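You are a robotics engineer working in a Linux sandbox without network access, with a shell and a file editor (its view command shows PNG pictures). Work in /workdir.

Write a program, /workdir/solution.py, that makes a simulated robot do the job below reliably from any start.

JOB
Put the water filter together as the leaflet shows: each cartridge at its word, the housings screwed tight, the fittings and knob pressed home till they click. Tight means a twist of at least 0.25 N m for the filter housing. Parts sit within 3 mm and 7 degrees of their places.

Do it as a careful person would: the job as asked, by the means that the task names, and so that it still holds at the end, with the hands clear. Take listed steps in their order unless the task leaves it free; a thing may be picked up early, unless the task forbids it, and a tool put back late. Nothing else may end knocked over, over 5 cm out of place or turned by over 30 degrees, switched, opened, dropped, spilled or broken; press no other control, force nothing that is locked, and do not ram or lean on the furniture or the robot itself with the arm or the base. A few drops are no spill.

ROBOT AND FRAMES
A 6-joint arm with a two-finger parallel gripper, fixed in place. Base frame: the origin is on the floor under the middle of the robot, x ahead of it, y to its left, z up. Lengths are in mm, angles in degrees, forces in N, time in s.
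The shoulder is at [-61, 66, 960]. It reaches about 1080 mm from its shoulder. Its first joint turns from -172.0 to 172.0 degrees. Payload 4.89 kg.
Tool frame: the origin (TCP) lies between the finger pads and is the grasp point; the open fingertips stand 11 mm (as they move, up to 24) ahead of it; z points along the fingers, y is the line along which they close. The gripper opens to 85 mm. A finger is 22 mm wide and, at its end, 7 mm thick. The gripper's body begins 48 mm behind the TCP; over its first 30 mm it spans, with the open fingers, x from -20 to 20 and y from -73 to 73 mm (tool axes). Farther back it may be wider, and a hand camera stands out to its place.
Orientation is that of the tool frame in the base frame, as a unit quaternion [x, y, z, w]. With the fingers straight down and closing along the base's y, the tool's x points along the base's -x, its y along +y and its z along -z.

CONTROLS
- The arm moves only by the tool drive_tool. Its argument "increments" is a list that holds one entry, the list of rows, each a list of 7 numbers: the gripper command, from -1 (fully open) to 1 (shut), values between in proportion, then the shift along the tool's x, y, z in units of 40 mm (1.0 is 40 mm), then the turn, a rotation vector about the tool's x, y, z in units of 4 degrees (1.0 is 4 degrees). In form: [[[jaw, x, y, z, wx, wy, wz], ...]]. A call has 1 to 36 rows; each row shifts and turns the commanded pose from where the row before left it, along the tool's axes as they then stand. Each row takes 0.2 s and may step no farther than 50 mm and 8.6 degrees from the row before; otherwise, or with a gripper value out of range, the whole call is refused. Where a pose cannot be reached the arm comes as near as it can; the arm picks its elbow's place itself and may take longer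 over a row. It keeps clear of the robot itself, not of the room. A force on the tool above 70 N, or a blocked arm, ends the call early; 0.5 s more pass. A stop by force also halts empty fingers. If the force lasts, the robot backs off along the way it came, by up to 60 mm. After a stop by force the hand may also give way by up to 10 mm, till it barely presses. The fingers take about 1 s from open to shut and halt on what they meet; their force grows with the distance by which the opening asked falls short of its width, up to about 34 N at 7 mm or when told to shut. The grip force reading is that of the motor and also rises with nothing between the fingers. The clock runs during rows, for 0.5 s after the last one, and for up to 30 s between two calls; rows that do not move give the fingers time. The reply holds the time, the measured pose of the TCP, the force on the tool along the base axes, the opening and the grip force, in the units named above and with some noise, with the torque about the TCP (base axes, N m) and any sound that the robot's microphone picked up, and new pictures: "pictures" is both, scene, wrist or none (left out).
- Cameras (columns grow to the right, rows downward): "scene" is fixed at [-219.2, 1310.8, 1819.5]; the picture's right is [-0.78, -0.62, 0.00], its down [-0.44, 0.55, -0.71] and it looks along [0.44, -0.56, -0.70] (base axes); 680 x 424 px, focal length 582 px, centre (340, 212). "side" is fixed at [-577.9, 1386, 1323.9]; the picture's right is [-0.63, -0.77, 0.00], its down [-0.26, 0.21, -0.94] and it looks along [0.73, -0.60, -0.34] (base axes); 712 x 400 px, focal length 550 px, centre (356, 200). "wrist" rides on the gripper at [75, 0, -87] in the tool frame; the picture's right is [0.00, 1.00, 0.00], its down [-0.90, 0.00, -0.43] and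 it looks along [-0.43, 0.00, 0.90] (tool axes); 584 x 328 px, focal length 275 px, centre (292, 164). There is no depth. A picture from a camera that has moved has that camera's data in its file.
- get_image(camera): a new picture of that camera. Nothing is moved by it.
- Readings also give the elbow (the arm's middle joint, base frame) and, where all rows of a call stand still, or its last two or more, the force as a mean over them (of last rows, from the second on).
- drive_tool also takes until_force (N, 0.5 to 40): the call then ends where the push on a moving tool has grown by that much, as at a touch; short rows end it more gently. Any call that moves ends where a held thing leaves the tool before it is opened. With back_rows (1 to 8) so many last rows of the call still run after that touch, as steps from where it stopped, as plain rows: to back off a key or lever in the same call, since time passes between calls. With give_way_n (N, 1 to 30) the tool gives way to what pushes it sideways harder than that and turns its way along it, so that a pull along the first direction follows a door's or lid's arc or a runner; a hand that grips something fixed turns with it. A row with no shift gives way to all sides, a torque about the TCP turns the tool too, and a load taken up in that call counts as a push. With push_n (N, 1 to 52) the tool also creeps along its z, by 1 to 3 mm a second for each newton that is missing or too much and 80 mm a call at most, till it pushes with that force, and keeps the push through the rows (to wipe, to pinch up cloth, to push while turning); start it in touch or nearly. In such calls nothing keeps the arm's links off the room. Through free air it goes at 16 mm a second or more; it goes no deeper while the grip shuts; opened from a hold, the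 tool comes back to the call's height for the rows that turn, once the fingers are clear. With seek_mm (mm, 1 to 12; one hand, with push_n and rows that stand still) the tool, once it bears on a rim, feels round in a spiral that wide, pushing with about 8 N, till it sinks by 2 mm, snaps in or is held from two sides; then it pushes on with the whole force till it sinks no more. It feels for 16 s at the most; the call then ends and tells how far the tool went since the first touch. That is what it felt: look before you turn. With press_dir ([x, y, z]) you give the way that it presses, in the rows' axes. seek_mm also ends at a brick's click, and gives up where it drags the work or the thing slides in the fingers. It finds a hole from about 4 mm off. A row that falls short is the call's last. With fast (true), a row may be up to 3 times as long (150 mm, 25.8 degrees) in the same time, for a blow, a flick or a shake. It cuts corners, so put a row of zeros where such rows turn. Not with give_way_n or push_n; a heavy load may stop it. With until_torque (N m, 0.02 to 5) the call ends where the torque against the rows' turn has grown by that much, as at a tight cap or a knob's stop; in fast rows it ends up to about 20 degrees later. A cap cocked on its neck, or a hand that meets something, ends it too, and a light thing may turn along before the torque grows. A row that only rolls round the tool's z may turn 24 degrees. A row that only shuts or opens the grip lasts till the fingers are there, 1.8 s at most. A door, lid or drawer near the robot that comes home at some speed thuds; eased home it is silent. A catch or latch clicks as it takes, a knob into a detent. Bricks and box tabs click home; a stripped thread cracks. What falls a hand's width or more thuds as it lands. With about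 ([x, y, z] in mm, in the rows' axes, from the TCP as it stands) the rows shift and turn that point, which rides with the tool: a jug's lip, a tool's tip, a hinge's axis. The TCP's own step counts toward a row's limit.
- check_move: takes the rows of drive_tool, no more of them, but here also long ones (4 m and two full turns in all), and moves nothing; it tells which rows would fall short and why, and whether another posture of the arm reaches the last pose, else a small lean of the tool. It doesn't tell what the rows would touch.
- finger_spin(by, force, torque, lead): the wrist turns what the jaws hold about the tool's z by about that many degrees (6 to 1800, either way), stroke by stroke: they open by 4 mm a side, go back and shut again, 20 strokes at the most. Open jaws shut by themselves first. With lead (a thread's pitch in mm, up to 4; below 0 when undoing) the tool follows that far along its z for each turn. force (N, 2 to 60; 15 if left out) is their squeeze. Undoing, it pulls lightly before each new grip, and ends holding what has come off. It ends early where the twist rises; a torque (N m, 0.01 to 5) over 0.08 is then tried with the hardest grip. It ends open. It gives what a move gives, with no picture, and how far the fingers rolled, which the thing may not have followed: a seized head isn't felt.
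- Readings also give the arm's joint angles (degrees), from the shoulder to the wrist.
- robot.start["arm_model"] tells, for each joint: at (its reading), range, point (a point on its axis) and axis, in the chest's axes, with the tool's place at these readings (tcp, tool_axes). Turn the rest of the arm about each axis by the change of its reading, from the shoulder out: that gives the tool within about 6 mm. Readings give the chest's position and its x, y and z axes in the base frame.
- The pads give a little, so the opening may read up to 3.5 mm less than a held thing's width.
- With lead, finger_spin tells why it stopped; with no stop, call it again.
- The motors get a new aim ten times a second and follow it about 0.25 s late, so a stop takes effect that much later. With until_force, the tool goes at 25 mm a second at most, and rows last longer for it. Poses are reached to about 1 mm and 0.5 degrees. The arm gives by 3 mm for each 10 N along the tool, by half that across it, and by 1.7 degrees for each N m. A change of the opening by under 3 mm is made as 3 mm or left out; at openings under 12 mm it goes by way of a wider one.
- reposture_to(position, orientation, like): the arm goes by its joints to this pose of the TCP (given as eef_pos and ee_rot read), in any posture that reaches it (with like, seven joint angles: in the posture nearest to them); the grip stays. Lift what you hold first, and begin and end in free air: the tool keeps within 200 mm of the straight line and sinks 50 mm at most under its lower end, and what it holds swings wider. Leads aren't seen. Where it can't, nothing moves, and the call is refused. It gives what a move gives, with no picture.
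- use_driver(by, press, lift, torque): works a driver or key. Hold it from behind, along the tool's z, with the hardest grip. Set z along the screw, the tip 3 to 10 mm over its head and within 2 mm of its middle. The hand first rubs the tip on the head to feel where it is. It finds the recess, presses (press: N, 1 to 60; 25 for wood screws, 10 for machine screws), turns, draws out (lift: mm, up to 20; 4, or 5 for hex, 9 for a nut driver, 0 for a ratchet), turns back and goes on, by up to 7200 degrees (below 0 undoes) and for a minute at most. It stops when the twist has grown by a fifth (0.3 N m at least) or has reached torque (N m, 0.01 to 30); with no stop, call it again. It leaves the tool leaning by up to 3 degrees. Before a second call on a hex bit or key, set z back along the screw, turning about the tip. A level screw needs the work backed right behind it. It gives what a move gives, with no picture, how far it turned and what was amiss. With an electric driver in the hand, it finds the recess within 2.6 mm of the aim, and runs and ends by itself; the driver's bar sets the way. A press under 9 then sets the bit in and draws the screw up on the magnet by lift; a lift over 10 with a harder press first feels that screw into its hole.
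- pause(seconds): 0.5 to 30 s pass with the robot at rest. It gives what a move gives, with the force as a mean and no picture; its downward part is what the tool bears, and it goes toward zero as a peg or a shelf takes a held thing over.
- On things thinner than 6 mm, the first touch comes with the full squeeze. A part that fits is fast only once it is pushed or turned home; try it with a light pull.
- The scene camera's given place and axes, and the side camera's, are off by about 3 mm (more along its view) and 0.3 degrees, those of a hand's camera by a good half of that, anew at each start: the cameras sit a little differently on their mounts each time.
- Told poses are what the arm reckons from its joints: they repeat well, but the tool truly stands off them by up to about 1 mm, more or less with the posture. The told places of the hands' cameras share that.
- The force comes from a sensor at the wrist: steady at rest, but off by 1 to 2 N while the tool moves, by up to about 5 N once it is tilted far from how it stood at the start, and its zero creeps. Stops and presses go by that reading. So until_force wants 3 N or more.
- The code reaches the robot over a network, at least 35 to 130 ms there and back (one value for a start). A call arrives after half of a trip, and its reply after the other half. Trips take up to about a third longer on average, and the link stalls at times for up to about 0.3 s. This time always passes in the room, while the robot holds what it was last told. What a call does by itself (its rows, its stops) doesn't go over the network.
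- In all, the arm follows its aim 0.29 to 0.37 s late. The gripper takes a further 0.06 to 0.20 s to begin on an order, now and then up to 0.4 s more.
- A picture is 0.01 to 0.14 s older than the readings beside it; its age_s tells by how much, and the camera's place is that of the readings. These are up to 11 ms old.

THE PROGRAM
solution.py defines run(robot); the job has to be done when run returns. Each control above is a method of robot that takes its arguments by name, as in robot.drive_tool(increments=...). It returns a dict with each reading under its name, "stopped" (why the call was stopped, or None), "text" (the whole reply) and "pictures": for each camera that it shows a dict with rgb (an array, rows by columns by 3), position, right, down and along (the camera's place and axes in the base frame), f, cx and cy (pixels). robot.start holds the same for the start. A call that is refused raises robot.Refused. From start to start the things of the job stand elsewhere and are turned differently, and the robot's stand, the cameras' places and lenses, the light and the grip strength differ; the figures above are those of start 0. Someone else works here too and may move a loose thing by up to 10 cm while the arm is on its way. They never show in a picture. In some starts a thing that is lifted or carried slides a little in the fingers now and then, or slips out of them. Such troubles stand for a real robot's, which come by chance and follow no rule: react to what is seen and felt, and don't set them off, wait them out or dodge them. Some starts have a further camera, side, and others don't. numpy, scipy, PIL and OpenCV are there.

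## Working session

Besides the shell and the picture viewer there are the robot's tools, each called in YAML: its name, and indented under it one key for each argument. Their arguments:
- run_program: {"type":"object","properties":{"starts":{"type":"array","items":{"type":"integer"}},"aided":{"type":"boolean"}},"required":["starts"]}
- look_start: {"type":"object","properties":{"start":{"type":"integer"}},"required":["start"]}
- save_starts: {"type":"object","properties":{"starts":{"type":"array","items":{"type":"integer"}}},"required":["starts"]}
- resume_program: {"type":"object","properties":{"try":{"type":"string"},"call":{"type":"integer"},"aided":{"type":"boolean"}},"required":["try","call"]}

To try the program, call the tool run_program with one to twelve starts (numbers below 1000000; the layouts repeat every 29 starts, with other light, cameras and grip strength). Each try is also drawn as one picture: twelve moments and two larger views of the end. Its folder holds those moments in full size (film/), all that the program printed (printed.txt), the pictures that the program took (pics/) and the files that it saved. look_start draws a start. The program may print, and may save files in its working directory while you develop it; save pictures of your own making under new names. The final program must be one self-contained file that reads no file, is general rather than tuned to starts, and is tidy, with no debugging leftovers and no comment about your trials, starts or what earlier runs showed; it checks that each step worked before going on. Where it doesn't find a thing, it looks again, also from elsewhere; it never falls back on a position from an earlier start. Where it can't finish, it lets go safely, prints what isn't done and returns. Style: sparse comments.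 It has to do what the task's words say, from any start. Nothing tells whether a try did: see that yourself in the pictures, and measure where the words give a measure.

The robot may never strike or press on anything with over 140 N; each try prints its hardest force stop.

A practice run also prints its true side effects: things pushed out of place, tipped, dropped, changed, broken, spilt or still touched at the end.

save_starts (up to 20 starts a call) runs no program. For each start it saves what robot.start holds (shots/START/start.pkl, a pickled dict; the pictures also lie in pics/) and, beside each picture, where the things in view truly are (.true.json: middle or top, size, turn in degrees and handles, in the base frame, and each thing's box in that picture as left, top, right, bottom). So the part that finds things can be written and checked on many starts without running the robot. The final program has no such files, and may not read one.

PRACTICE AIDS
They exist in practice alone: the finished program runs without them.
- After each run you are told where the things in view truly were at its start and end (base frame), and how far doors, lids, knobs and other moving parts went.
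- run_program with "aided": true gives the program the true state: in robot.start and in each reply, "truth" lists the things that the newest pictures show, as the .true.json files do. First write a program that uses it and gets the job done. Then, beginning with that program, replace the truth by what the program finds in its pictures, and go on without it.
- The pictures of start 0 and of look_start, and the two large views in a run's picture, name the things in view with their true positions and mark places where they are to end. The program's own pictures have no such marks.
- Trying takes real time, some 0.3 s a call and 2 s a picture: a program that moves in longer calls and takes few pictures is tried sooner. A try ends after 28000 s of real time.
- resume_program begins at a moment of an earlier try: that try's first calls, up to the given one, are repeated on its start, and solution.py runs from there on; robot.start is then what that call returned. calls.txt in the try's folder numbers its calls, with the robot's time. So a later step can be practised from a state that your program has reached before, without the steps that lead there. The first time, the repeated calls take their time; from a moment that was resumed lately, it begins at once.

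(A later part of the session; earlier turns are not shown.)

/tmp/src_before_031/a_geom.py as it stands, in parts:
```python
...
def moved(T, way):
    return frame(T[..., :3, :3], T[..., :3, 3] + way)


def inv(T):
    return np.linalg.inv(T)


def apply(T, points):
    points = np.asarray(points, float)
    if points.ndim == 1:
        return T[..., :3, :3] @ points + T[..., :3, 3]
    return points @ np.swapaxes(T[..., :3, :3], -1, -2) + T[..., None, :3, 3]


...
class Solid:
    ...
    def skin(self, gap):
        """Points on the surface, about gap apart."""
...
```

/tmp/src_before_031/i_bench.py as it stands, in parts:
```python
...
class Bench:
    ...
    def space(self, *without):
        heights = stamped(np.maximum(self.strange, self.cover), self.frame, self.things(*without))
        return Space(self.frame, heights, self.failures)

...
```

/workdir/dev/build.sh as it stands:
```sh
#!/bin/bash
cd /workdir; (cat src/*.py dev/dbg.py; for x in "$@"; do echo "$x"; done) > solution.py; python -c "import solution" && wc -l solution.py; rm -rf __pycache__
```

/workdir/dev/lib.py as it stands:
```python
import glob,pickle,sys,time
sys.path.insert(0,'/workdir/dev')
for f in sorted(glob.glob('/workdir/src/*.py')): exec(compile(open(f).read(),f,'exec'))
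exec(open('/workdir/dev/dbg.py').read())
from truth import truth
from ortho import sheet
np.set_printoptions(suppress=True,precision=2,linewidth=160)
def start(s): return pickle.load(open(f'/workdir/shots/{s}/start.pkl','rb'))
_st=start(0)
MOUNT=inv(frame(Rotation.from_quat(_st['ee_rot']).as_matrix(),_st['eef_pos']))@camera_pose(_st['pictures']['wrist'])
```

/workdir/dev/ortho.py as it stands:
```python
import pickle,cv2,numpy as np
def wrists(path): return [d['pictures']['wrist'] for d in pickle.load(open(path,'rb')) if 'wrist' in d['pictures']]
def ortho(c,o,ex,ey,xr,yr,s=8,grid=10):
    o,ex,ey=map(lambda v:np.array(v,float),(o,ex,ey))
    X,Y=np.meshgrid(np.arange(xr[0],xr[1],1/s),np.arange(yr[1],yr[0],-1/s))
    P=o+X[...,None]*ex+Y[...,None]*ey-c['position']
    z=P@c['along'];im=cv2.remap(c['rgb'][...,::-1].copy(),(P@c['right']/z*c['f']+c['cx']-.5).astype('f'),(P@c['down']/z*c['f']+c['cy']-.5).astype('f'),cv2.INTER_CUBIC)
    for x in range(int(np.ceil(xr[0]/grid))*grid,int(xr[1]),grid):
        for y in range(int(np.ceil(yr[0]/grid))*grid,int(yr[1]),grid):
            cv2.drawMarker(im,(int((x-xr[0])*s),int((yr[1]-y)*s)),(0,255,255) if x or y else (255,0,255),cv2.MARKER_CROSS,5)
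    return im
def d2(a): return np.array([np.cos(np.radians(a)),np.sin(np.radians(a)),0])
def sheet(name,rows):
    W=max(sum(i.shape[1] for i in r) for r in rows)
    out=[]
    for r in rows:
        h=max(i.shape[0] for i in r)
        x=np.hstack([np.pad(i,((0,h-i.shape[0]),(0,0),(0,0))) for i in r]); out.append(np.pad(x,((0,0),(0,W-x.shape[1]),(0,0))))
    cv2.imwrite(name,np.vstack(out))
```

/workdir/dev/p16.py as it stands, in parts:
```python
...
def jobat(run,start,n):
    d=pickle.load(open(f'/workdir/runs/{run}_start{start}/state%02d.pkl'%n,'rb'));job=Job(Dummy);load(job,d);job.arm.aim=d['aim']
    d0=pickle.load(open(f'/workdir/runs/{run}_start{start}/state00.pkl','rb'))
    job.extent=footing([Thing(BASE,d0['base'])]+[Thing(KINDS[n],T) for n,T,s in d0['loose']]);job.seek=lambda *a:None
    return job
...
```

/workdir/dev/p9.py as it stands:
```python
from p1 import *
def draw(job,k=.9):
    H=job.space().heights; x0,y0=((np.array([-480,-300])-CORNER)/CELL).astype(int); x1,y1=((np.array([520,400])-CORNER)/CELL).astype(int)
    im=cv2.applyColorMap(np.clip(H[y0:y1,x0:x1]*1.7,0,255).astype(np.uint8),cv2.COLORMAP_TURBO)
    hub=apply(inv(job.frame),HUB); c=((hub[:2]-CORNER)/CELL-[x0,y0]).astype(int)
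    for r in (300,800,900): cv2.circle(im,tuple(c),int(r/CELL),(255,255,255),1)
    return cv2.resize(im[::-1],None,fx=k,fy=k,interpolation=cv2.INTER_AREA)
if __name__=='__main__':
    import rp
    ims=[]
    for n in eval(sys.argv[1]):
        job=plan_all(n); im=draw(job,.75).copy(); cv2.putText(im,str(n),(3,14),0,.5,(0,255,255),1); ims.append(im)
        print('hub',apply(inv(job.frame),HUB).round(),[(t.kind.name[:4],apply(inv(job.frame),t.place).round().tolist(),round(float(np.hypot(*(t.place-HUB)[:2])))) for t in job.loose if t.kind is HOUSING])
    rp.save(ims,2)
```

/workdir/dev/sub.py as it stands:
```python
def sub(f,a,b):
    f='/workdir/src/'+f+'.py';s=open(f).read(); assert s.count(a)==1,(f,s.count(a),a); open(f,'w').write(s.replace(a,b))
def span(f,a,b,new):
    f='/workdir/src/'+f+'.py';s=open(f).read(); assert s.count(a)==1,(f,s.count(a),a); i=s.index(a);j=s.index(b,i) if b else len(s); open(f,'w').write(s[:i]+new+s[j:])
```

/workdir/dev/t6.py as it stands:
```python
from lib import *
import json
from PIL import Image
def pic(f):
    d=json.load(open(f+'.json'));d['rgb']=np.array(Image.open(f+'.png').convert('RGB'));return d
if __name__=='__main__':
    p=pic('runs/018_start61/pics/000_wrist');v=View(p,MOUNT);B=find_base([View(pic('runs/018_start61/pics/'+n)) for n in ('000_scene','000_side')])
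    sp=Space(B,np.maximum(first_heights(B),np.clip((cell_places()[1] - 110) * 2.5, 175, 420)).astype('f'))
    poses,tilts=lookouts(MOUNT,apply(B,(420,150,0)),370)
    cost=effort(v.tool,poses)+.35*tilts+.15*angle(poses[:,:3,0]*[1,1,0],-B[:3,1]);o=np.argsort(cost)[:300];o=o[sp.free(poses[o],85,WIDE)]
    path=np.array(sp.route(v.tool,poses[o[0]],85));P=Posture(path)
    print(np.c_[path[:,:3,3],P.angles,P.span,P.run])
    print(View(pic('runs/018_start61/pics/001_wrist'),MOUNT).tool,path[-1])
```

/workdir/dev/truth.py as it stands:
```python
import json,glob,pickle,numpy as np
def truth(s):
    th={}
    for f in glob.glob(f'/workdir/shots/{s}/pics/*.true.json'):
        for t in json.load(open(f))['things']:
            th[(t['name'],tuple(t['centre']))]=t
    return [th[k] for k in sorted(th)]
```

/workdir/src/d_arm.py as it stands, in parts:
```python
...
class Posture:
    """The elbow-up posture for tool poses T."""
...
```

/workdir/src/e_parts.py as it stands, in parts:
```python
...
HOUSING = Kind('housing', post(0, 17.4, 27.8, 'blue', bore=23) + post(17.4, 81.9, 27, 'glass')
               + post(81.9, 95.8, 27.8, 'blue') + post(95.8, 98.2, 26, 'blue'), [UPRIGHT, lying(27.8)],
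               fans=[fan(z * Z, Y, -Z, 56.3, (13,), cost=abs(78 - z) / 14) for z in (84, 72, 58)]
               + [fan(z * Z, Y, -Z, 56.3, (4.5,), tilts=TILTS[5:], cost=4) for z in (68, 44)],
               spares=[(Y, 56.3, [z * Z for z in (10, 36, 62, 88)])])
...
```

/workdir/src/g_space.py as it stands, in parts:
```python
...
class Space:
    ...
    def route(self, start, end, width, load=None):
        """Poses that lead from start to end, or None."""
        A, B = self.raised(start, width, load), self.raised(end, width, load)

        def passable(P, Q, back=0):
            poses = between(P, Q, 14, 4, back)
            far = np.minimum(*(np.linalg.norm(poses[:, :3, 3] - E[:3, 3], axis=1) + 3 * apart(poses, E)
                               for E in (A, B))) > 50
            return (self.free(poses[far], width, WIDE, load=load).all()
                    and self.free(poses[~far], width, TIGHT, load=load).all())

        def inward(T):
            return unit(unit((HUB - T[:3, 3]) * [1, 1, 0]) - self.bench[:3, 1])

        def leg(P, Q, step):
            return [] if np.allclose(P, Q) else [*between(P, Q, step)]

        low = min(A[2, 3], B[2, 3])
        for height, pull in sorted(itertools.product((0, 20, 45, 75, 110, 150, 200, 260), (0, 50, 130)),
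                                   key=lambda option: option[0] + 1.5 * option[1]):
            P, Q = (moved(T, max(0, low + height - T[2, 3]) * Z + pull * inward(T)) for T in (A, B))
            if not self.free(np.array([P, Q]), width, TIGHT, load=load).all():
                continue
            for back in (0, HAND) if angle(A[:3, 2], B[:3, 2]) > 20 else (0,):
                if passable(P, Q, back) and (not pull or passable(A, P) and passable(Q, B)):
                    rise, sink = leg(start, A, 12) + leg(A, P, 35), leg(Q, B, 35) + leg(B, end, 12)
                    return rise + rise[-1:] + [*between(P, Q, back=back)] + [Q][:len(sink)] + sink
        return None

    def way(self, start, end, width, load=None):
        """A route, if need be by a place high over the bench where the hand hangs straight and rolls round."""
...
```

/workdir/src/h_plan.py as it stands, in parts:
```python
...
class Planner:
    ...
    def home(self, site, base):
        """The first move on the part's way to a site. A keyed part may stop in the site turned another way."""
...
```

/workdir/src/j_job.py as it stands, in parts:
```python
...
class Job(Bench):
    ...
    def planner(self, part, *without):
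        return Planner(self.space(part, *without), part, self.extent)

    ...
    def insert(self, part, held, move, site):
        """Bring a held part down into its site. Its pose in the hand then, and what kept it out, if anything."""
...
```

View /workdir/runs/032_start297/film.png

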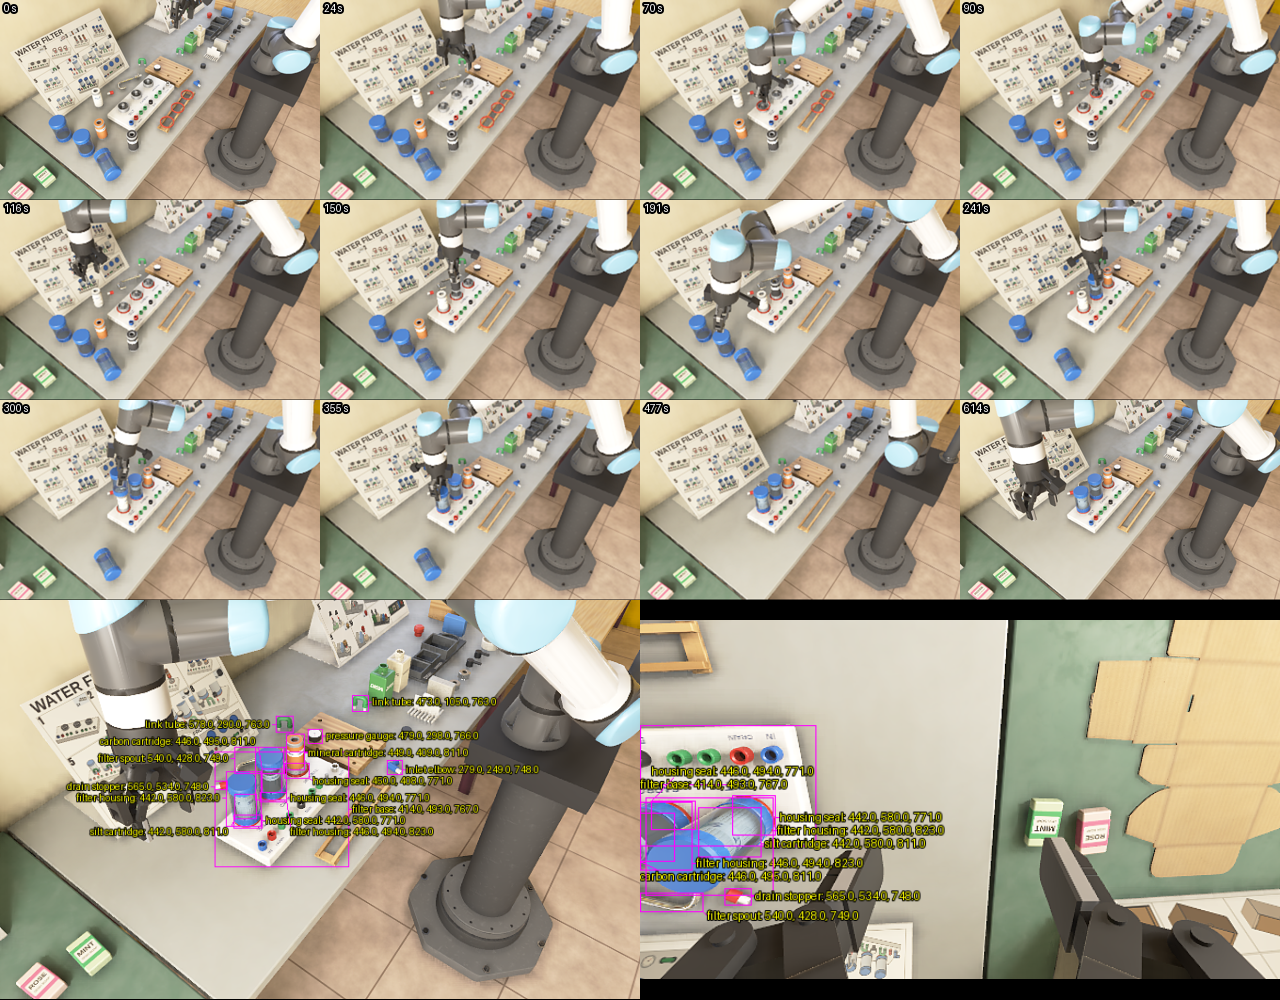

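```bash
cd /workdir/dev; sed -n 196,212p ../runs/032_start297/log.txt | cut -c1-260; cat p16.py | head -30; cat q2.py | head -40; grep -h "^dropped" -B12 ../runs/0{28,29,30,31,32}*/log.txt | grep -E "^(CARRY|dropped)" | sed -e 's/array//g; s/the commanded pose is now the measured one//' | cut -c1-60,150-260 | grep -B1 ^dropped | grep -v '^--' | cut -c1-110
```

```text
view 62 [441. 581. 939.] 370.8
base 0.76 177 [-0.  -0.2  0.2] -0.01
seated housing 0.62 1 [0.  0.8 0.6 0. ]
DONE housing 370.8
checkpoint 8 370.8
CARRY housing (array([-290.9,  -35.7,   27.6]), 'tilt', 90.1, 'yaw', -112.5) to (array([86., 32., 40.]), 'tilt', 0.0, 'yaw', 120.0) seated cost 3.9 gape 74.3 tilts [30. 60.]
view 63 [225. 830. 872.] 376.5
confirm housing 0.67 [0.  0.1 0. ] 0.2
view 64 [255. 821. 821.] 378.5
confirm housing 0.73 [-0.1  0.4  0. ] 0.2
pick housing short 0.8 None opening 56.7 56.3 F [-0.42 -2.31 -0.91]
view 65 [281. 812. 774.] 383.6
held 0.59 [1.3 0.3 0.7][ 0.4  0.6 -0.7]
dropped stopped in row 9: the held thing left the tool; the commanded pose is now the measured one 5.1 ['heard: thud']
seek housing [ 281.6  813.2 1026.8]
view 66 [212. 783. 965.] 390.1
view 67 [188. 741. 973.] 391.4
from p9 import *
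import rp
def jobat(run,start,n):
    d=pickle.load(open(f'/workdir/runs/{run}_start{start}/state%02d.pkl'%n,'rb'));job=Job(Dummy);load(job,d);job.arm.aim=d['aim']
    d0=pickle.load(open(f'/workdir/runs/{run}_start{start}/state00.pkl','rb'))
    job.extent=footing([Thing(BASE,d0['base'])]+[Thing(KINDS[n],T) for n,T,s in d0['loose']]);job.seek=lambda *a:None
    return job
def cases():
    a=jobat('027',141,10);b=jobat('027',134,5);c=jobat('027',137,6);d=jobat('027',119,0)
    p=[t for t in b.loose if t.kind is CARTRIDGES[2]][0];p.T=b.base.T@shift(-196.6,61.7,0)@spin(31.4)@lying(18.8)
    far=max((t for t in c.loose if t.kind is HOUSING),key=lambda t:np.linalg.norm(t.place-HUB))
    return [(a,[t for t in a.loose if t.kind is LINK][0]),(b,p),(c,far),(d,[t for t in d.loose if t.kind is ELBOW][0])]
if __name__=='__main__':
    ims=[]
    for job,part in cases():
        im=draw(job,.75).copy();ims.append(im)
        pl=job.planner(part);print(part.kind.name,job.local(part.T),pl.start.picks.costs.min(),np.isfinite(pl.start.picks.costs).sum(),np.hypot(*(part.place-HUB)[:2]))
    rp.save(ims,2)
from rp import *
note=print
import lib
lib.note=print
import t6
class A: pass
def job_of(r):
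    j=Job.__new__(Job); j.steps=leaflet_steps(); j.failures=[]; j.cover=0; load(j,r.st); return j
if __name__=='__main__':
  ims=[]
  for st,idx,yaw in ((73,(157,158,159,160,162),0),):
    r=Run('023',st,15); j=job_of(r); site=j.steps[-1][0]
    part=[t for t in j.loose if t.kind is SPOUT][0]; 
    for i in idx:
        part.T=j.base.T@site.home@spin(yaw); t=time.time(); v=r.view(i,9 if i==157 else 27)
        j.sight_seated(part,site,v); print(i,round(time.time()-t,2),(inv(j.base.T)@part.T)[:3,2])
  for st in (63,66):
    r=Run('023',st,15); j=job_of(r); site=j.steps[-1][0]
    part=[t for t in j.loose if t.kind is SPOUT][0]
    k=[n for n,l in enumerate(r.log) if l.startswith('seated spout')][0]
    i0=int([l for l in r.log[:k] if l.startswith('view')][-1].split()[1])
    for i in range(i0,i0+4):
        part.T=j.base.T@site.home@spin(-45 if st==66 else 0); v=r.view(i,27)
        j.sight_seated(part,site,v); print(i,(inv(j.base.T)@part.T)[:3,2]); ims.append(overlay(v,[(SPOUT.solid,part.T,(0,0,255))],2,(400,400)))
  save(ims,4)
CARRY seal (([  -1.2, -132.7,   12. ]), 'tilt', 0.1, 'yaw', 0. 0.]
dropped None 0.0 []
CARRY silt cartridge (([-192.6,   82.1,   -0.2]), 'tilt', 0.55.0 tilts [0. 0.]
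dropped None 0.0 []
CARRY housing (([-265.5,   -0. ,   27.3]), 'tilt', 89.9, 'ya4.3 tilts [30. 30.]
dropped None 0.0 []
CARRY seal (([ -35.2, -134.5,   12. ]), 'tilt', 0.0, 'yaw', [0. 0.]
dropped stopped in row 10: the held thing left the tool;  0.
CARRY seal (([  52.5, -142.9,   12.3]), 'tilt', 0.1, 'yaw', s [0. 0.]
dropped None 0.0 []
CARRY seal (([  25.2, -122.7,   12.3]), 'tilt', 0.1, 'yaw', ts [0. 0.]
dropped stopped in row 6: the held thing left the tool;  0.0
CARRY seal (([ -98.9, -131.1,   12. ]), 'tilt', 0.0, 'yaw', [0. 0.]
dropped None 0.0 []
dropped stopped in row 3: the force on the tool changed by aool got 0.0 []
dropped stopped in row 3: the force on the tool changed by aool got 0.0 []
dropped stopped in row 3: the force on the tool changed by aool got 0.0 []
dropped stopped in row 3: the force on the tool changed by aool got 0.0 []
CARRY seal (([ -79.2, -128.2,   12. ]), 'tilt', 0.0, 'yaw', s [0. 0.]
dropped None 0.0 []
CARRY carbon cartridge (([-196.2,  -40.2,   -0.2]), 'tilt', 5.0 tilts [0. 0.]
dropped None 0.0 []
CARRY housing (([-335.2,  -42. ,   27.5]), 'tilt', 89.9, 'yas [20. 70.]
dropped None 0.0 ['heard: thud']
CARRY stopper (([399.3,  14.5,   8.2]), 'tilt', 90.1, 'yaw', tilts [38. 52.]
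dropped None 0.0 ['heard: thud']
CARRY gauge (([414.8,   1.2,  35.1]), 'tilt', 179.9, 'yaw',  tilts [45. 45.]
dropped None 0.0 ['heard: snap', 'heard: thud']
CARRY seal (([ 137.8, -139.5,   12.3]), 'tilt', 0.1, 'yaw', 0. 0.]
dropped None 0.0 []
CARRY silt cartridge (([-110.2,  150.1,   -0.4]), 'tilt', 0.55.0 tilts [0. 0.]
dropped None 0.0 []
CARRY housing (([-303.3,  147.6,   -0.4]), 'tilt', 0.1, 'yawlts [15. 15.]
dropped None 0.0 ['heard: thud']
CARRY elbow (([-130. ,  -42. ,   30.2]), 'tilt', 0.2, 'yaw',ilts [0. 0.]
dropped None 0.0 ['heard: snap']
CARRY seal (([  -2.2, -152.3,   11.9]), 'tilt', 0.0, 'yaw', . 0.]
dropped None 0.0 []
CARRY carbon cartridge (([-186.7, -162.5,   -0. ]), 'tilt', 0 tilts [0. 0.]
dropped None 0.0 []
CARRY housing (([-263.5,   70.3,   27.9]), 'tilt', 90.0, 'yae 74.3 tilts [15. 21.]
dropped None 0.0 []
CARRY link (([371.4, -69. ,  -0.1]), 'tilt', 0.0, 'yaw', 112[0. 0.]
dropped None 0.0 []
CARRY knob (([ 190.6, -151.1,   -0.1]), 'tilt', 0.0, 'yaw', [15. 15.]
dropped None 0.0 ['heard: snap']
CARRY seal (([  -0.3, -144.3,   11.8]), 'tilt', 0.1, 'yaw',  0.]
dropped None 0.0 []
CARRY housing (([-232.4,   41. ,   28.8]), 'tilt', 92.2, 'yaape 74.3 tilts [20. 21.]
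dropped None 0.0 []
CARRY seal (([-141.4, -124.8,   11.8]), 'tilt', 0.1, 'yaw', . 0.]
dropped None 0.0 []
CARRY carbon cartridge (([-222.6, -131.4,   -0.2]), 'tilt', .0 tilts [0. 0.]
dropped None 0.0 []
CARRY housing (([-278.1,  -44.1,   27.7]), 'tilt', 89.9, 'yas [38. 52.]
dropped None 0.0 ['heard: thud']
CARRY housing (([-284.7,  152.6,   27.7]), 'tilt', 90.9, 'yalts [39. 52.]
dropped stopped in row 5: the held thing left the tool;  0.0
CARRY seal (([ -35. , -134.2,   12. ]), 'tilt', 0.0, 'yaw', [0. 0.]
dropped None 0.0 []
CARRY seal (([ 43.6, 144.3,  -0.3]), 'tilt', 0.1, 'yaw', -89 [0. 0.]
dropped None 0.0 []
CARRY seal (([-71.7,  40. ,  38.4]), 'tilt', 24.2, 'yaw', 34s [ 2. 26.]
dropped stopped in row 6: the held thing left the tool;  0.0
CARRY seal (([ 140.4, -150.8,   12.3]), 'tilt', 0.1, 'yaw', . 0.]
dropped stopped in row 7: the held thing left the tool;  0.0
CARRY seal (([ -98.8, -131.1,   12. ]), 'tilt', 0.0, 'yaw', s [0. 0.]
dropped None 0.0 []
CARRY seal (([-66.5, -20.1,  34.3]), 'tilt', 13.5, 'yaw', 81 [13.  0.]
dropped stopped in row 12: the held thing left the tool;  0.
CARRY seal (([ -10.8, -127.5,   12.2]), 'tilt', 0.1, 'yaw', s [0. 0.]
dropped None 0.0 []
CARRY seal (([   0.2, -143.9,   11.9]), 'tilt', 0.1, 'yaw', . 0.]
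dropped stopped in row 5: the held thing left the tool;  0.0
CARRY stopper (([323.7,  41.3,   8.2]), 'tilt', 90.1, 'yaw',ilts [0. 0.]
dropped stopped in row 16: the held thing left the tool;  0.
CARRY seal (([ -87. , -139.8,   12. ]), 'tilt', 0.0, 'yaw', s [0. 0.]
dropped stopped in row 4: the held thing left the tool;  0.0
CARRY seal (([-105.2,  114.3,    0.3]), 'tilt', 0.1, 'yaw', ts [0. 0.]
dropped stopped in row 4: the held thing left the tool;  0.0
CARRY seal (([   0.6, -135.9,   11.9]), 'tilt', 0.1, 'yaw', 0. 0.]
dropped stopped in row 3: the held thing left the tool;  0.0
dropped stopped in row 5: the force on the tool changed by aool got 0.0 []
CARRY seal (([  37.7, -174.6,   11.8]), 'tilt', 0.1, 'yaw', . 0.]
dropped stopped in row 11: the held thing left the tool;  0.
CARRY seal (([303.4, 143.5,   0.3]), 'tilt', 0.1, 'yaw', -45. 0.]
dropped stopped in row 8: the held thing left the tool;  0.0
CARRY housing (([-298.6, -115.9,   -0.3]), 'tilt', 0.1, 'yawlts [0. 0.]
dropped stopped in row 9: the held thing left the tool;  2.9
CARRY housing (([-216.1,  -15.9,   27.6]), 'tilt', 90.0, 'yae 74.3 tilts [15. 21.]
dropped None 47.7 []
CARRY spout (([-265.5,  -43.9,   12.2]), 'tilt', 94.2, 'yaw'ts [49. 45.]
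dropped stopped in row 6: the held thing left the tool;  0.0
CARRY seal (([ 130.5, -160.8,   12.2]), 'tilt', 0.1, 'yaw', [0. 0.]
dropped stopped in row 5: the held thing left the tool;  0.0
CARRY housing (([-290.9,  -35.7,   27.6]), 'tilt', 90.1, 'yailts [30. 60.]
dropped stopped in row 9: the held thing left the tool;  5.1
CARRY seal (([  -2.7, -152.5,   12.4]), 'tilt', 0.2, 'yaw', . 0.]
dropped stopped in row 8: the held thing left the tool;  0.0
CARRY seal (([  83.4, -170.2,   12.5]), 'tilt', 0.2, 'yaw', . 0.]
dropped stopped in row 9: the held thing left the tool;  0.0
```

```bash
cd /workdir/dev; head -12 p9.py; cat > p26.py <<'P'
from p16 import *
job=jobat('032',297,8)
site=[s for st in job.steps for s in st if s not in job.fitted][0]
part=[t for t in job.loose if t.kind is HOUSING][0]
move=job.planner(part).home(site,job.base.T)
sp=job.space(part); held=inv(move.hold)
start=part.T@move.hold; end=moved(move.target,(site.mouth+14)*Z)@move.hold
load=apply(held,HOUSING.solid.skin(7))
path=sp.way(start,end,move.width,load)
for T in path: print(apply(inv(job.base.T),T[:3,3]).round(), 'low', (apply(T,load)[:,2].min()-740).round(), Posture(T).angles.round())
print(site.mouth)
P
OMP_NUM_THREADS=1 python p26.py
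```

```text
from p1 import *
def draw(job,k=.9):
    H=job.space().heights; x0,y0=((np.array([-480,-300])-CORNER)/CELL).astype(int); x1,y1=((np.array([520,400])-CORNER)/CELL).astype(int)
    im=cv2.applyColorMap(np.clip(H[y0:y1,x0:x1]*1.7,0,255).astype(np.uint8),cv2.COLORMAP_TURBO)
    hub=apply(inv(job.frame),HUB); c=((hub[:2]-CORNER)/CELL-[x0,y0]).astype(int)
    for r in (300,800,900): cv2.circle(im,tuple(c),int(r/CELL),(255,255,255),1)
    return cv2.resize(im[::-1],None,fx=k,fy=k,interpolation=cv2.INTER_AREA)
if __name__=='__main__':
    import rp
    ims=[]
    for n in eval(sys.argv[1]):
        job=plan_all(n); im=draw(job,.75).copy(); cv2.putText(im,str(n),(3,14),0,.5,(0,255,255),1); ims.append(im)
[-324. -116.   38.] low 5.0 [ 74.   2. -30.  86.]
[-324. -116.   71.] low 37.0 [ 74.   2. -30.  86.]
[-324. -116.  103.] low 70.0 [ 74.   2. -30.  86.]
[-324. -116.  136.] low 102.0 [ 74.   2. -30.  86.]
[-324. -116.  168.] low 135.0 [ 74.   2. -30.  86.]
[-324. -116.  201.] low 167.0 [ 74.   2. -30.  86.]
[-324. -116.  233.] low 200.0 [ 74.   2. -30.  86.]
[-324. -116.  266.] low 232.0 [ 74.   2. -30.  86.]
[-324. -116.  298.] low 265.0 [ 74.   2. -30.  86.]
[-324. -116.  298.] low 265.0 [ 74.   2. -30.  86.]
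[-304. -109.  298.] low 262.0 [ 72.  -1. -29.  81.]
[-283. -102.  298.] low 258.0 [ 71.  -3. -27.  76.]
[-262.  -95.  298.] low 254.0 [ 70.  -6. -26.  71.]
[-242.  -88.  298.] low 250.0 [ 68.  -9. -25.  66.]
[-221.  -81.  298.] low 245.0 [ 67. -12. -23.  61.]
[-200.  -73.  298.] low 240.0 [ 65. -15. -22.  56.]
[-180.  -66.  298.] low 235.0 [ 64. -18. -21.  51.]
[-159.  -59.  298.] low 230.0 [ 62. -21. -20.  47.]
[-138.  -52.  298.] low 225.0 [ 60. -24. -19.  42.]
[-118.  -45.  298.] low 220.0 [ 58. -28. -18.  38.]
[-97. -38. 298.] low 216.0 [ 56. -31. -16.  34.]
[-76. -30. 298.] low 213.0 [ 54. -34. -15.  30.]
[-56. -23. 298.] low 210.0 [ 52. -37. -14.  26.]
[-35. -16. 298.] low 208.0 [ 50. -41. -12.  22.]
[-14.  -9. 298.] low 206.0 [ 48. -44. -11.  18.]
[  6.  -2. 298.] low 206.0 [ 45. -47.  -9.  14.]
[ 27.   5. 298.] low 206.0 [ 42. -50.  -7.  11.]
[ 48.  13. 298.] low 207.0 [ 39. -54.  -5.   7.]
[ 68.  20. 298.] low 208.0 [ 36. -57.  -3.   3.]
[ 89.  27. 298.] low 211.0 [ 33. -60.  -0.  -0.]
[ 89.  27. 298.] low 211.0 [ 33. -60.  -0.  -0.]
[ 89.  27. 271.] low 183.0 [ 33. -60.  -0.  -0.]
[ 89.  27. 243.] low 156.0 [ 33. -60.  -0.  -0.]
[ 89.  27. 215.] low 128.0 [ 33. -60.  -0.  -0.]
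74
```

```bash
cd /workdir; cat > /tmp/ed.py <<'P'
import sys; sys.path.insert(0,'/workdir/dev')
from sub import *
sub('g_space',"""                    rise, sink = leg(start, A, 12)""","""                    if load is not None and not pull:
                        P = next((T for T in under(P, A) if passable(T, Q, back)), P)
                        Q = next((T for T in under(Q, B) if passable(P, T, back)), Q)
                    rise, sink = leg(start, A, 12)""")
sub('g_space',"""        low = min(A[2, 3], B[2, 3])
""","""        def under(T, floor):
            return moved(T, np.outer(np.arange(floor[2, 3] - T[2, 3] + 20, -10, 25), Z))

        low = min(A[2, 3], B[2, 3])
""")
sub('g_space','''"""Poses that lead from start to end, or None."""''','''"""Poses that lead from start to end, or None. A load is carried no higher than it has to be."""''')
P
python /tmp/ed.py; cd dev; head -20 lib.py; OMP_NUM_THREADS=1 python p26.py | awk 'NR%2'
```

```text
import glob,pickle,sys,time
sys.path.insert(0,'/workdir/dev')
for f in sorted(glob.glob('/workdir/src/*.py')): exec(compile(open(f).read(),f,'exec'))
exec(open('/workdir/dev/dbg.py').read())
from truth import truth
from ortho import sheet
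np.set_printoptions(suppress=True,precision=2,linewidth=160)
def start(s): return pickle.load(open(f'/workdir/shots/{s}/start.pkl','rb'))
_st=start(0)
MOUNT=inv(frame(Rotation.from_quat(_st['ee_rot']).as_matrix(),_st['eef_pos']))@camera_pose(_st['pictures']['wrist'])
[-324. -116.   38.] low 5.0 [ 74.   2. -30.  86.]
[-324. -116.   98.] low 65.0 [ 74.   2. -30.  86.]
[-324. -116.  158.] low 125.0 [ 74.   2. -30.  86.]
[-304. -109.  165.] low 128.0 [ 72.  -1. -29.  81.]
[-262.  -95.  177.] low 133.0 [ 70.  -6. -26.  71.]
[-221.  -81.  190.] low 137.0 [ 67. -12. -23.  61.]
[-180.  -66.  203.] low 139.0 [ 64. -18. -21.  51.]
[-138.  -52.  216.] low 142.0 [ 60. -24. -19.  42.]
[-97. -38. 228.] low 146.0 [ 56. -31. -16.  34.]
[-56. -23. 241.] low 152.0 [ 52. -37. -14.  26.]
[-14.  -9. 254.] low 161.0 [ 48. -44. -11.  18.]
[ 27.   5. 266.] low 174.0 [ 42. -50.  -7.  11.]
[ 68.  20. 279.] low 189.0 [ 36. -57.  -3.   3.]
[ 89.  27. 285.] low 198.0 [ 33. -60.  -0.  -0.]
[ 89.  27. 239.] low 151.0 [ 33. -60.  -0.  -0.]
74
```

```bash
cd /workdir; dev/final.sh; dev/build.sh
```

```text
unused def __len__
undefined set()
2470 solution.py
2543 solution.py
```

run_program:
  starts: [300,301,302,303,305,309,310,312]

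```text
start 300: the program ran to its end; ended at 1090 s after 414 calls; force stops 0; side effects: none; picture: runs/034_start300/film.png
truly, at the start (base frame, mm): filter base middle [394.0, -457.0, 767.0], turned 178.0 degrees; housing seal middle [526.0, -311.0, 755.0], turned -174.0 degrees; silt cartridge middle [627.0, -593.0, 783.0], turned -150.0 degrees; housing seal middle [438.0, -320.0, 755.0], turned -174.0 degrees; carbon cartridge middle [603.0, -425.0, 783.0], turned -78.0 degrees; housing seal middle [351.0, -329.0, 755.0], turned -174.0 degrees; mineral cartridge middle [545.0, -578.0, 783.0], turned 180.0 degrees; link tube middle [44.0, -382.0, 763.0], turned -86.0 degrees; link tube middle [184.0, -629.0, 763.0], turned -128.0 degrees; filter housing middle [684.0, -345.0, 768.0], turned 7.0 degrees; filter housing middle [732.0, -466.0, 768.0], turned 152.0 degrees; filter housing middle [713.0, -610.0, 768.0], turned -90.0 degrees; inlet elbow middle [140.0, -292.0, 748.0], turned -47.0 degrees; drain stopper middle [242.0, -276.0, 748.0], turned -150.0 degrees; pressure gauge middle [74.0, -514.0, 758.0], turned -42.0 degrees; filter spout middle [337.0, -586.0, 749.0], turned -56.0 degrees
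truly, at the end (base frame, mm): filter base middle [393.0, -459.0, 767.0], turned 178.0 degrees; housing seal middle [306.0, -488.0, 771.0], turned -174.0 degrees; silt cartridge middle [478.0, -494.0, 811.0], turned -134.0 degrees; housing seal middle [478.0, -494.0, 771.0], turned -176.0 degrees; carbon cartridge middle [392.0, -491.0, 811.0], turned -63.0 degrees; housing seal middle [391.0, -491.0, 771.0], turned -160.0 degrees; mineral cartridge middle [306.0, -488.0, 811.0], turned -165.0 degrees; link tube middle [340.0, -415.0, 791.0], turned -2.0 degrees; link tube middle [447.0, -418.0, 791.0], turned 178.0 degrees; filter housing middle [392.0, -491.0, 823.0], turned -38.0 degrees; filter housing middle [478.0, -494.0, 823.0], turned 94.0 degrees; filter housing middle [306.0, -488.0, 823.0], turned -113.0 degrees; inlet elbow middle [533.0, -421.0, 787.0], turned 177.0 degrees; drain stopper middle [494.0, -420.0, 782.0], turned 87.0 degrees; pressure gauge middle [394.0, -417.0, 786.0], turned -178.0 degrees; filter spout middle [263.0, -394.0, 832.0], turned 180.0 degrees
The water filter is assembled.

start 301: the program ran to its end; ended at 865 s after 305 calls; force stops 0; side effects: none; picture: runs/034_start301/film.png
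truly, at the start (base frame, mm): filter base middle [419.0, -520.0, 767.0], turned -175.0 degrees; housing seal middle [480.0, -387.0, 755.0], turned 177.0 degrees; silt cartridge middle [503.0, -660.0, 783.0], turned -104.0 degrees; housing seal middle [392.0, -382.0, 755.0], turned 177.0 degrees; carbon cartridge middle [577.0, -355.0, 783.0], turned 158.0 degrees; housing seal middle [304.0, -377.0, 755.0], turned 177.0 degrees; mineral cartridge middle [654.0, -517.0, 783.0], turned -179.0 degrees; link tube middle [363.0, -647.0, 763.0], turned 66.0 degrees; link tube middle [268.0, -688.0, 763.0], turned -108.0 degrees; filter housing middle [696.0, -448.0, 768.0], turned -5.0 degrees; filter housing middle [637.0, -607.0, 768.0], turned 81.0 degrees; filter housing middle [682.0, -702.0, 768.0], turned -140.0 degrees; inlet elbow middle [124.0, -782.0, 748.0], turned 157.0 degrees; drain stopper middle [311.0, -670.0, 748.0], turned -104.0 degrees; pressure gauge middle [411.0, -655.0, 758.0], turned 1.0 degrees; filter spout middle [152.0, -647.0, 749.0], turned -50.0 degrees
truly, at the end (base frame, mm): filter base middle [419.0, -519.0, 767.0], turned -175.0 degrees; housing seal middle [507.0, -543.0, 771.0], turned 177.0 degrees; silt cartridge middle [507.0, -544.0, 811.0], turned -59.0 degrees; housing seal middle [421.0, -551.0, 771.0], turned -167.0 degrees; carbon cartridge middle [421.0, -551.0, 811.0], turned 174.0 degrees; housing seal middle [335.0, -558.0, 771.0], turned 178.0 degrees; mineral cartridge middle [335.0, -558.0, 811.0], turned -163.0 degrees; link tube middle [469.0, -472.0, 791.0], turned 5.0 degrees; link tube middle [361.0, -481.0, 791.0], turned -175.0 degrees; filter housing middle [507.0, -544.0, 823.0], turned 89.0 degrees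; filter housing middle [421.0, -551.0, 823.0], turned 74.0 degrees; filter housing middle [335.0, -558.0, 823.0], turned 119.0 degrees; inlet elbow middle [553.0, -466.0, 787.0], turned -178.0 degrees; drain stopper middle [515.0, -469.0, 782.0], turned 25.0 degrees; pressure gauge middle [415.0, -477.0, 786.0], turned -176.0 degrees; filter spout middle [284.0, -469.0, 832.0], turned -178.0 degrees
The water filter is assembled.

start 302: the program ran to its end; ended at 933 s after 354 calls; force stops 0; side effects: none; picture: runs/034_start302/film.png
truly, at the start (base frame, mm): filter base middle [510.0, -477.0, 767.0], turned -180.0 degrees; housing seal middle [556.0, -336.0, 755.0], turned 178.0 degrees; silt cartridge middle [620.0, -624.0, 783.0], turned 121.0 degrees; housing seal middle [468.0, -333.0, 755.0], turned 178.0 degrees; carbon cartridge middle [699.0, -333.0, 783.0], turned -7.0 degrees; housing seal middle [380.0, -330.0, 755.0], turned 178.0 degrees; mineral cartridge middle [714.0, -451.0, 783.0], turned 179.0 degrees; link tube middle [219.0, -292.0, 763.0], turned -166.0 degrees; link tube middle [134.0, -424.0, 763.0], turned -174.0 degrees; filter housing middle [772.0, -378.0, 789.0], turned 175.0 degrees; filter housing middle [799.0, -504.0, 768.0], turned 116.0 degrees; filter housing middle [730.0, -600.0, 768.0], turned 67.0 degrees; inlet elbow middle [188.0, -631.0, 748.0], turned 141.0 degrees; drain stopper middle [413.0, -587.0, 748.0], turned 140.0 degrees; pressure gauge middle [524.0, -600.0, 758.0], turned -175.0 degrees; filter spout middle [334.0, -562.0, 749.0], turned 124.0 degrees
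truly, at the end (base frame, mm): filter base middle [510.0, -476.0, 767.0], turned -180.0 degrees; housing seal middle [596.0, -508.0, 771.0], turned 175.0 degrees; silt cartridge middle [596.0, -508.0, 811.0], turned 152.0 degrees; housing seal middle [510.0, -508.0, 771.0], turned -159.0 degrees; carbon cartridge middle [510.0, -509.0, 811.0], turned 8.0 degrees; housing seal middle [424.0, -509.0, 771.0], turned -168.0 degrees; mineral cartridge middle [424.0, -509.0, 811.0], turned -166.0 degrees; link tube middle [563.0, -434.0, 791.0], turned -180.0 degrees; link tube middle [455.0, -434.0, 791.0], turned 180.0 degrees; filter housing middle [424.0, -509.0, 823.0], turned -180.0 degrees; filter housing middle [596.0, -508.0, 823.0], turned 102.0 degrees; filter housing middle [510.0, -508.0, 823.0], turned 69.0 degrees; inlet elbow middle [648.0, -434.0, 787.0], turned -179.0 degrees; drain stopper middle [610.0, -434.0, 782.0], turned 89.0 degrees; pressure gauge middle [510.0, -434.0, 786.0], turned -179.0 degrees; filter spout middle [378.0, -416.0, 832.0], turned -180.0 degrees
The water filter is assembled.

start 303: the program ran to its end; ended at 1450 s after 511 calls; force stops 0; side effects: none; picture: runs/034_start303/film.png
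truly, at the start (base frame, mm): filter base middle [554.0, -552.0, 767.0], turned -178.0 degrees; housing seal middle [643.0, -429.0, 755.0], turned -180.0 degrees; silt cartridge middle [579.0, -692.0, 783.0], turned -83.0 degrees; housing seal middle [555.0, -430.0, 755.0], turned -180.0 degrees; carbon cartridge middle [748.0, -429.0, 783.0], turned 2.0 degrees; housing seal middle [467.0, -430.0, 755.0], turned -180.0 degrees; mineral cartridge middle [752.0, -539.0, 783.0], turned 100.0 degrees; link tube middle [339.0, -739.0, 763.0], turned -30.0 degrees; link tube middle [311.0, -399.0, 763.0], turned -49.0 degrees; filter housing middle [855.0, -479.0, 768.0], turned -164.0 degrees; filter housing middle [855.0, -576.0, 789.0], turned 157.0 degrees; filter housing middle [793.0, -692.0, 768.0], turned -138.0 degrees; inlet elbow middle [193.0, -596.0, 748.0], turned 132.0 degrees; drain stopper middle [250.0, -781.0, 748.0], turned 63.0 degrees; pressure gauge middle [412.0, -739.0, 758.0], turned 157.0 degrees; filter spout middle [192.0, -484.0, 749.0], turned 13.0 degrees
truly, at the end (base frame, mm): filter base middle [554.0, -551.0, 767.0], turned -179.0 degrees; housing seal middle [468.0, -584.0, 771.0], turned -108.0 degrees; silt cartridge middle [641.0, -581.0, 811.0], turned -68.0 degrees; housing seal middle [641.0, -582.0, 771.0], turned -148.0 degrees; carbon cartridge middle [555.0, -583.0, 811.0], turned -28.0 degrees; housing seal middle [555.0, -583.0, 771.0], turned -157.0 degrees; mineral cartridge middle [469.0, -584.0, 811.0], turned 130.0 degrees; link tube middle [500.0, -509.0, 791.0], turned 1.0 degrees; link tube middle [606.0, -508.0, 791.0], turned -179.0 degrees; filter housing middle [468.0, -584.0, 823.0], turned -111.0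 degrees; filter housing middle [640.0, -581.0, 823.0], turned 151.0 degrees; filter housing middle [554.0, -583.0, 823.0], turned 179.0 degrees; inlet elbow middle [692.0, -507.0, 787.0], turned 179.0 degrees; drain stopper middle [653.0, -507.0, 782.0], turned 11.0 degrees; pressure gauge middle [553.0, -509.0, 786.0], turned -179.0 degrees; filter spout middle [409.0, -520.0, 760.0], turned -14.0 degrees
Stopped: the spout lies where it cannot be gripped
Not done: spout

start 305: the program ran to its end; ended at 788 s after 260 calls; force stops 0; side effects: none; picture: runs/034_start305/film.png
truly, at the start (base frame, mm): filter base middle [478.0, 453.0, 767.0], turned -93.0 degrees; housing seal middle [328.0, 559.0, 755.0], turned -97.0 degrees; silt cartridge middle [622.0, 589.0, 783.0], turned -149.0 degrees; housing seal middle [318.0, 472.0, 755.0], turned -97.0 degrees; carbon cartridge middle [399.0, 698.0, 783.0], turned 167.0 degrees; housing seal middle [307.0, 385.0, 755.0], turned -97.0 degrees; mineral cartridge middle [562.0, 676.0, 783.0], turned -127.0 degrees; link tube middle [605.0, 433.0, 763.0], turned 52.0 degrees; link tube middle [714.0, 107.0, 763.0], turned -73.0 degrees; filter housing middle [391.0, 775.0, 768.0], turned -10.0 degrees; filter housing middle [475.0, 747.0, 789.0], turned -90.0 degrees; filter housing middle [680.0, 755.0, 768.0], turned -29.0 degrees; inlet elbow middle [415.0, 45.0, 748.0], turned 147.0 degrees; drain stopper middle [472.0, 108.0, 748.0], turned 169.0 degrees; pressure gauge middle [299.0, 295.0, 758.0], turned 83.0 degrees; filter spout middle [645.0, 242.0, 749.0], turned -141.0 degrees
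truly, at the end (base frame, mm): filter base middle [478.0, 453.0, 767.0], turned -93.0 degrees; housing seal middle [513.0, 538.0, 771.0], turned -137.0 degrees; silt cartridge middle [514.0, 537.0, 811.0], turned -119.0 degrees; housing seal middle [511.0, 452.0, 771.0], turned -96.0 degrees; carbon cartridge middle [510.0, 452.0, 811.0], turned 122.0 degrees; housing seal middle [506.0, 366.0, 771.0], turned -82.0 degrees; mineral cartridge middle [506.0, 366.0, 811.0], turned -127.0 degrees; link tube middle [438.0, 508.0, 791.0], turned -93.0 degrees; link tube middle [434.0, 400.0, 791.0], turned -93.0 degrees; filter housing middle [514.0, 538.0, 823.0], turned -8.0 degrees; filter housing middle [510.0, 452.0, 823.0], turned -144.0 degrees; filter housing middle [506.0, 366.0, 823.0], turned -147.0 degrees; inlet elbow middle [443.0, 593.0, 787.0], turned -94.0 degrees; drain stopper middle [441.0, 555.0, 782.0], turned 179.0 degrees; pressure gauge middle [299.0, 295.0, 758.0], turned 83.0 degrees; filter spout middle [645.0, 242.0, 749.0], turned -141.0 degrees
Stopped: no gauge was found
Not done: gauge, knob, spout

start 309: the program ran to its end; ended at 862 s after 305 calls; force stops 0; side effects: none; picture: runs/034_start309/film.png
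truly, at the start (base frame, mm): filter base middle [405.0, -555.0, 767.0], turned 179.0 degrees; housing seal middle [521.0, -431.0, 755.0], turned 179.0 degrees; silt cartridge middle [507.0, -706.0, 783.0], turned 153.0 degrees; housing seal middle [433.0, -430.0, 755.0], turned 179.0 degrees; carbon cartridge middle [613.0, -462.0, 783.0], turned 88.0 degrees; housing seal middle [345.0, -428.0, 755.0], turned 179.0 degrees; mineral cartridge middle [609.0, -579.0, 783.0], turned 160.0 degrees; link tube middle [106.0, -740.0, 763.0], turned -44.0 degrees; link tube middle [22.0, -548.0, 763.0], turned -26.0 degrees; filter housing middle [707.0, -433.0, 789.0], turned 164.0 degrees; filter housing middle [717.0, -570.0, 768.0], turned -69.0 degrees; filter housing middle [667.0, -685.0, 768.0], turned 10.0 degrees; inlet elbow middle [50.0, -430.0, 748.0], turned 51.0 degrees; drain stopper middle [145.0, -446.0, 748.0], turned 136.0 degrees; pressure gauge middle [10.0, -703.0, 758.0], turned 43.0 degrees; filter spout middle [292.0, -700.0, 749.0], turned 177.0 degrees
truly, at the end (base frame, mm): filter base middle [406.0, -556.0, 767.0], turned 180.0 degrees; housing seal middle [492.0, -588.0, 771.0], turned 180.0 degrees; silt cartridge middle [492.0, -589.0, 811.0], turned 138.0 degrees; housing seal middle [407.0, -588.0, 771.0], turned 135.0 degrees; carbon cartridge middle [406.0, -588.0, 811.0], turned 29.0 degrees; housing seal middle [319.0, -588.0, 771.0], turned 151.0 degrees; mineral cartridge middle [320.0, -587.0, 811.0], turned 115.0 degrees; link tube middle [461.0, -514.0, 791.0], turned 0.0 degrees; link tube middle [353.0, -514.0, 791.0], turned 0.0 degrees; filter housing middle [320.0, -587.0, 823.0], turned 99.0 degrees; filter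 housing middle [492.0, -589.0, 823.0], turned 83.0 degrees; filter housing middle [406.0, -588.0, 823.0], turned 49.0 degrees; inlet elbow middle [545.0, -515.0, 787.0], turned -179.0 degrees; drain stopper middle [506.0, -515.0, 782.0], turned 90.0 degrees; pressure gauge middle [406.0, -514.0, 786.0], turned 179.0 degrees; filter spout middle [277.0, -494.0, 832.0], turned 177.0 degrees
The water filter is assembled.

start 310: the program ran to its end; ended at 862 s after 321 calls; force stops 0; side effects: none; picture: runs/034_start310/film.png
truly, at the start (base frame, mm): filter base middle [442.0, -570.0, 767.0], turned 179.0 degrees; housing seal middle [614.0, -412.0, 755.0], turned 179.0 degrees; silt cartridge middle [629.0, -721.0, 783.0], turned 108.0 degrees; housing seal middle [526.0, -410.0, 755.0], turned 179.0 degrees; carbon cartridge middle [638.0, -515.0, 783.0], turned -22.0 degrees; housing seal middle [438.0, -408.0, 755.0], turned 179.0 degrees; mineral cartridge middle [674.0, -603.0, 783.0], turned 162.0 degrees; link tube middle [83.0, -522.0, 763.0], turned -156.0 degrees; link tube middle [238.0, -721.0, 763.0], turned -40.0 degrees; filter housing middle [726.0, -438.0, 789.0], turned -178.0 degrees; filter housing middle [768.0, -535.0, 789.0], turned 178.0 degrees; filter housing middle [734.0, -721.0, 789.0], turned -149.0 degrees; inlet elbow middle [101.0, -587.0, 748.0], turned -167.0 degrees; drain stopper middle [234.0, -395.0, 748.0], turned -39.0 degrees; pressure gauge middle [344.0, -418.0, 758.0], turned -132.0 degrees; filter spout middle [156.0, -785.0, 749.0], turned 67.0 degrees
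truly, at the end (base frame, mm): filter base middle [442.0, -570.0, 767.0], turned 179.0 degrees; housing seal middle [356.0, -601.0, 771.0], turned -166.0 degrees; silt cartridge middle [527.0, -603.0, 811.0], turned 124.0 degrees; housing seal middle [527.0, -604.0, 771.0], turned 179.0 degrees; carbon cartridge middle [442.0, -602.0, 811.0], turned -7.0 degrees; housing seal middle [441.0, -602.0, 771.0], turned -166.0 degrees; mineral cartridge middle [356.0, -601.0, 811.0], turned 177.0 degrees; link tube middle [388.0, -527.0, 791.0], turned 179.0 degrees; link tube middle [497.0, -529.0, 791.0], turned -1.0 degrees; filter housing middle [356.0, -601.0, 823.0], turned 173.0 degrees; filter housing middle [527.0, -603.0, 823.0], turned -176.0 degrees; filter housing middle [441.0, -602.0, 823.0], turned -169.0 degrees; inlet elbow middle [581.0, -530.0, 787.0], turned 179.0 degrees; drain stopper middle [543.0, -530.0, 782.0], turned 136.0 degrees; pressure gauge middle [443.0, -528.0, 786.0], turned 180.0 degrees; filter spout middle [312.0, -507.0, 832.0], turned 178.0 degrees
The water filter is assembled.

start 312: the program ran to its end; ended at 1041 s after 388 calls; force stops 0; side effects: none; picture: runs/034_start312/film.png
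truly, at the start (base frame, mm): filter base middle [560.0, -477.0, 767.0], turned 180.0 degrees; housing seal middle [571.0, -313.0, 755.0], turned -178.0 degrees; silt cartridge middle [749.0, -626.0, 783.0], turned -101.0 degrees; housing seal middle [483.0, -317.0, 755.0], turned -178.0 degrees; carbon cartridge middle [776.0, -491.0, 783.0], turned 97.0 degrees; housing seal middle [395.0, -320.0, 755.0], turned -178.0 degrees; mineral cartridge middle [676.0, -604.0, 783.0], turned -149.0 degrees; link tube middle [180.0, -491.0, 763.0], turned -163.0 degrees; link tube middle [308.0, -322.0, 763.0], turned -31.0 degrees; filter housing middle [809.0, -365.0, 768.0], turned -7.0 degrees; filter housing middle [848.0, -450.0, 789.0], turned -176.0 degrees; filter housing middle [868.0, -593.0, 768.0], turned 99.0 degrees; inlet elbow middle [193.0, -322.0, 748.0], turned 168.0 degrees; drain stopper middle [176.0, -417.0, 748.0], turned 77.0 degrees; pressure gauge middle [575.0, -633.0, 758.0], turned -147.0 degrees; filter spout middle [380.0, -592.0, 749.0], turned 78.0 degrees
truly, at the end (base frame, mm): filter base middle [559.0, -477.0, 767.0], turned 180.0 degrees; housing seal middle [644.0, -510.0, 771.0], turned -178.0 degrees; silt cartridge middle [645.0, -510.0, 811.0], turned -86.0 degrees; housing seal middle [559.0, -509.0, 771.0], turned -162.0 degrees; carbon cartridge middle [559.0, -509.0, 811.0], turned 52.0 degrees; housing seal middle [472.0, -508.0, 771.0], turned -147.0 degrees; mineral cartridge middle [473.0, -509.0, 811.0], turned -134.0 degrees; link tube middle [506.0, -434.0, 791.0], turned 0.0 degrees; link tube middle [613.0, -435.0, 791.0], turned 0.0 degrees; filter housing middle [559.0, -509.0, 823.0], turned -111.0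 degrees; filter housing middle [645.0, -509.0, 823.0], turned -168.0 degrees; filter housing middle [473.0, -508.0, 823.0], turned 129.0 degrees; inlet elbow middle [698.0, -436.0, 787.0], turned 179.0 degrees; drain stopper middle [659.0, -435.0, 782.0], turned 16.0 degrees; pressure gauge middle [559.0, -435.0, 786.0], turned -180.0 degrees; filter spout middle [428.0, -415.0, 832.0], turned 179.0 degrees
The water filter is assembled.
```

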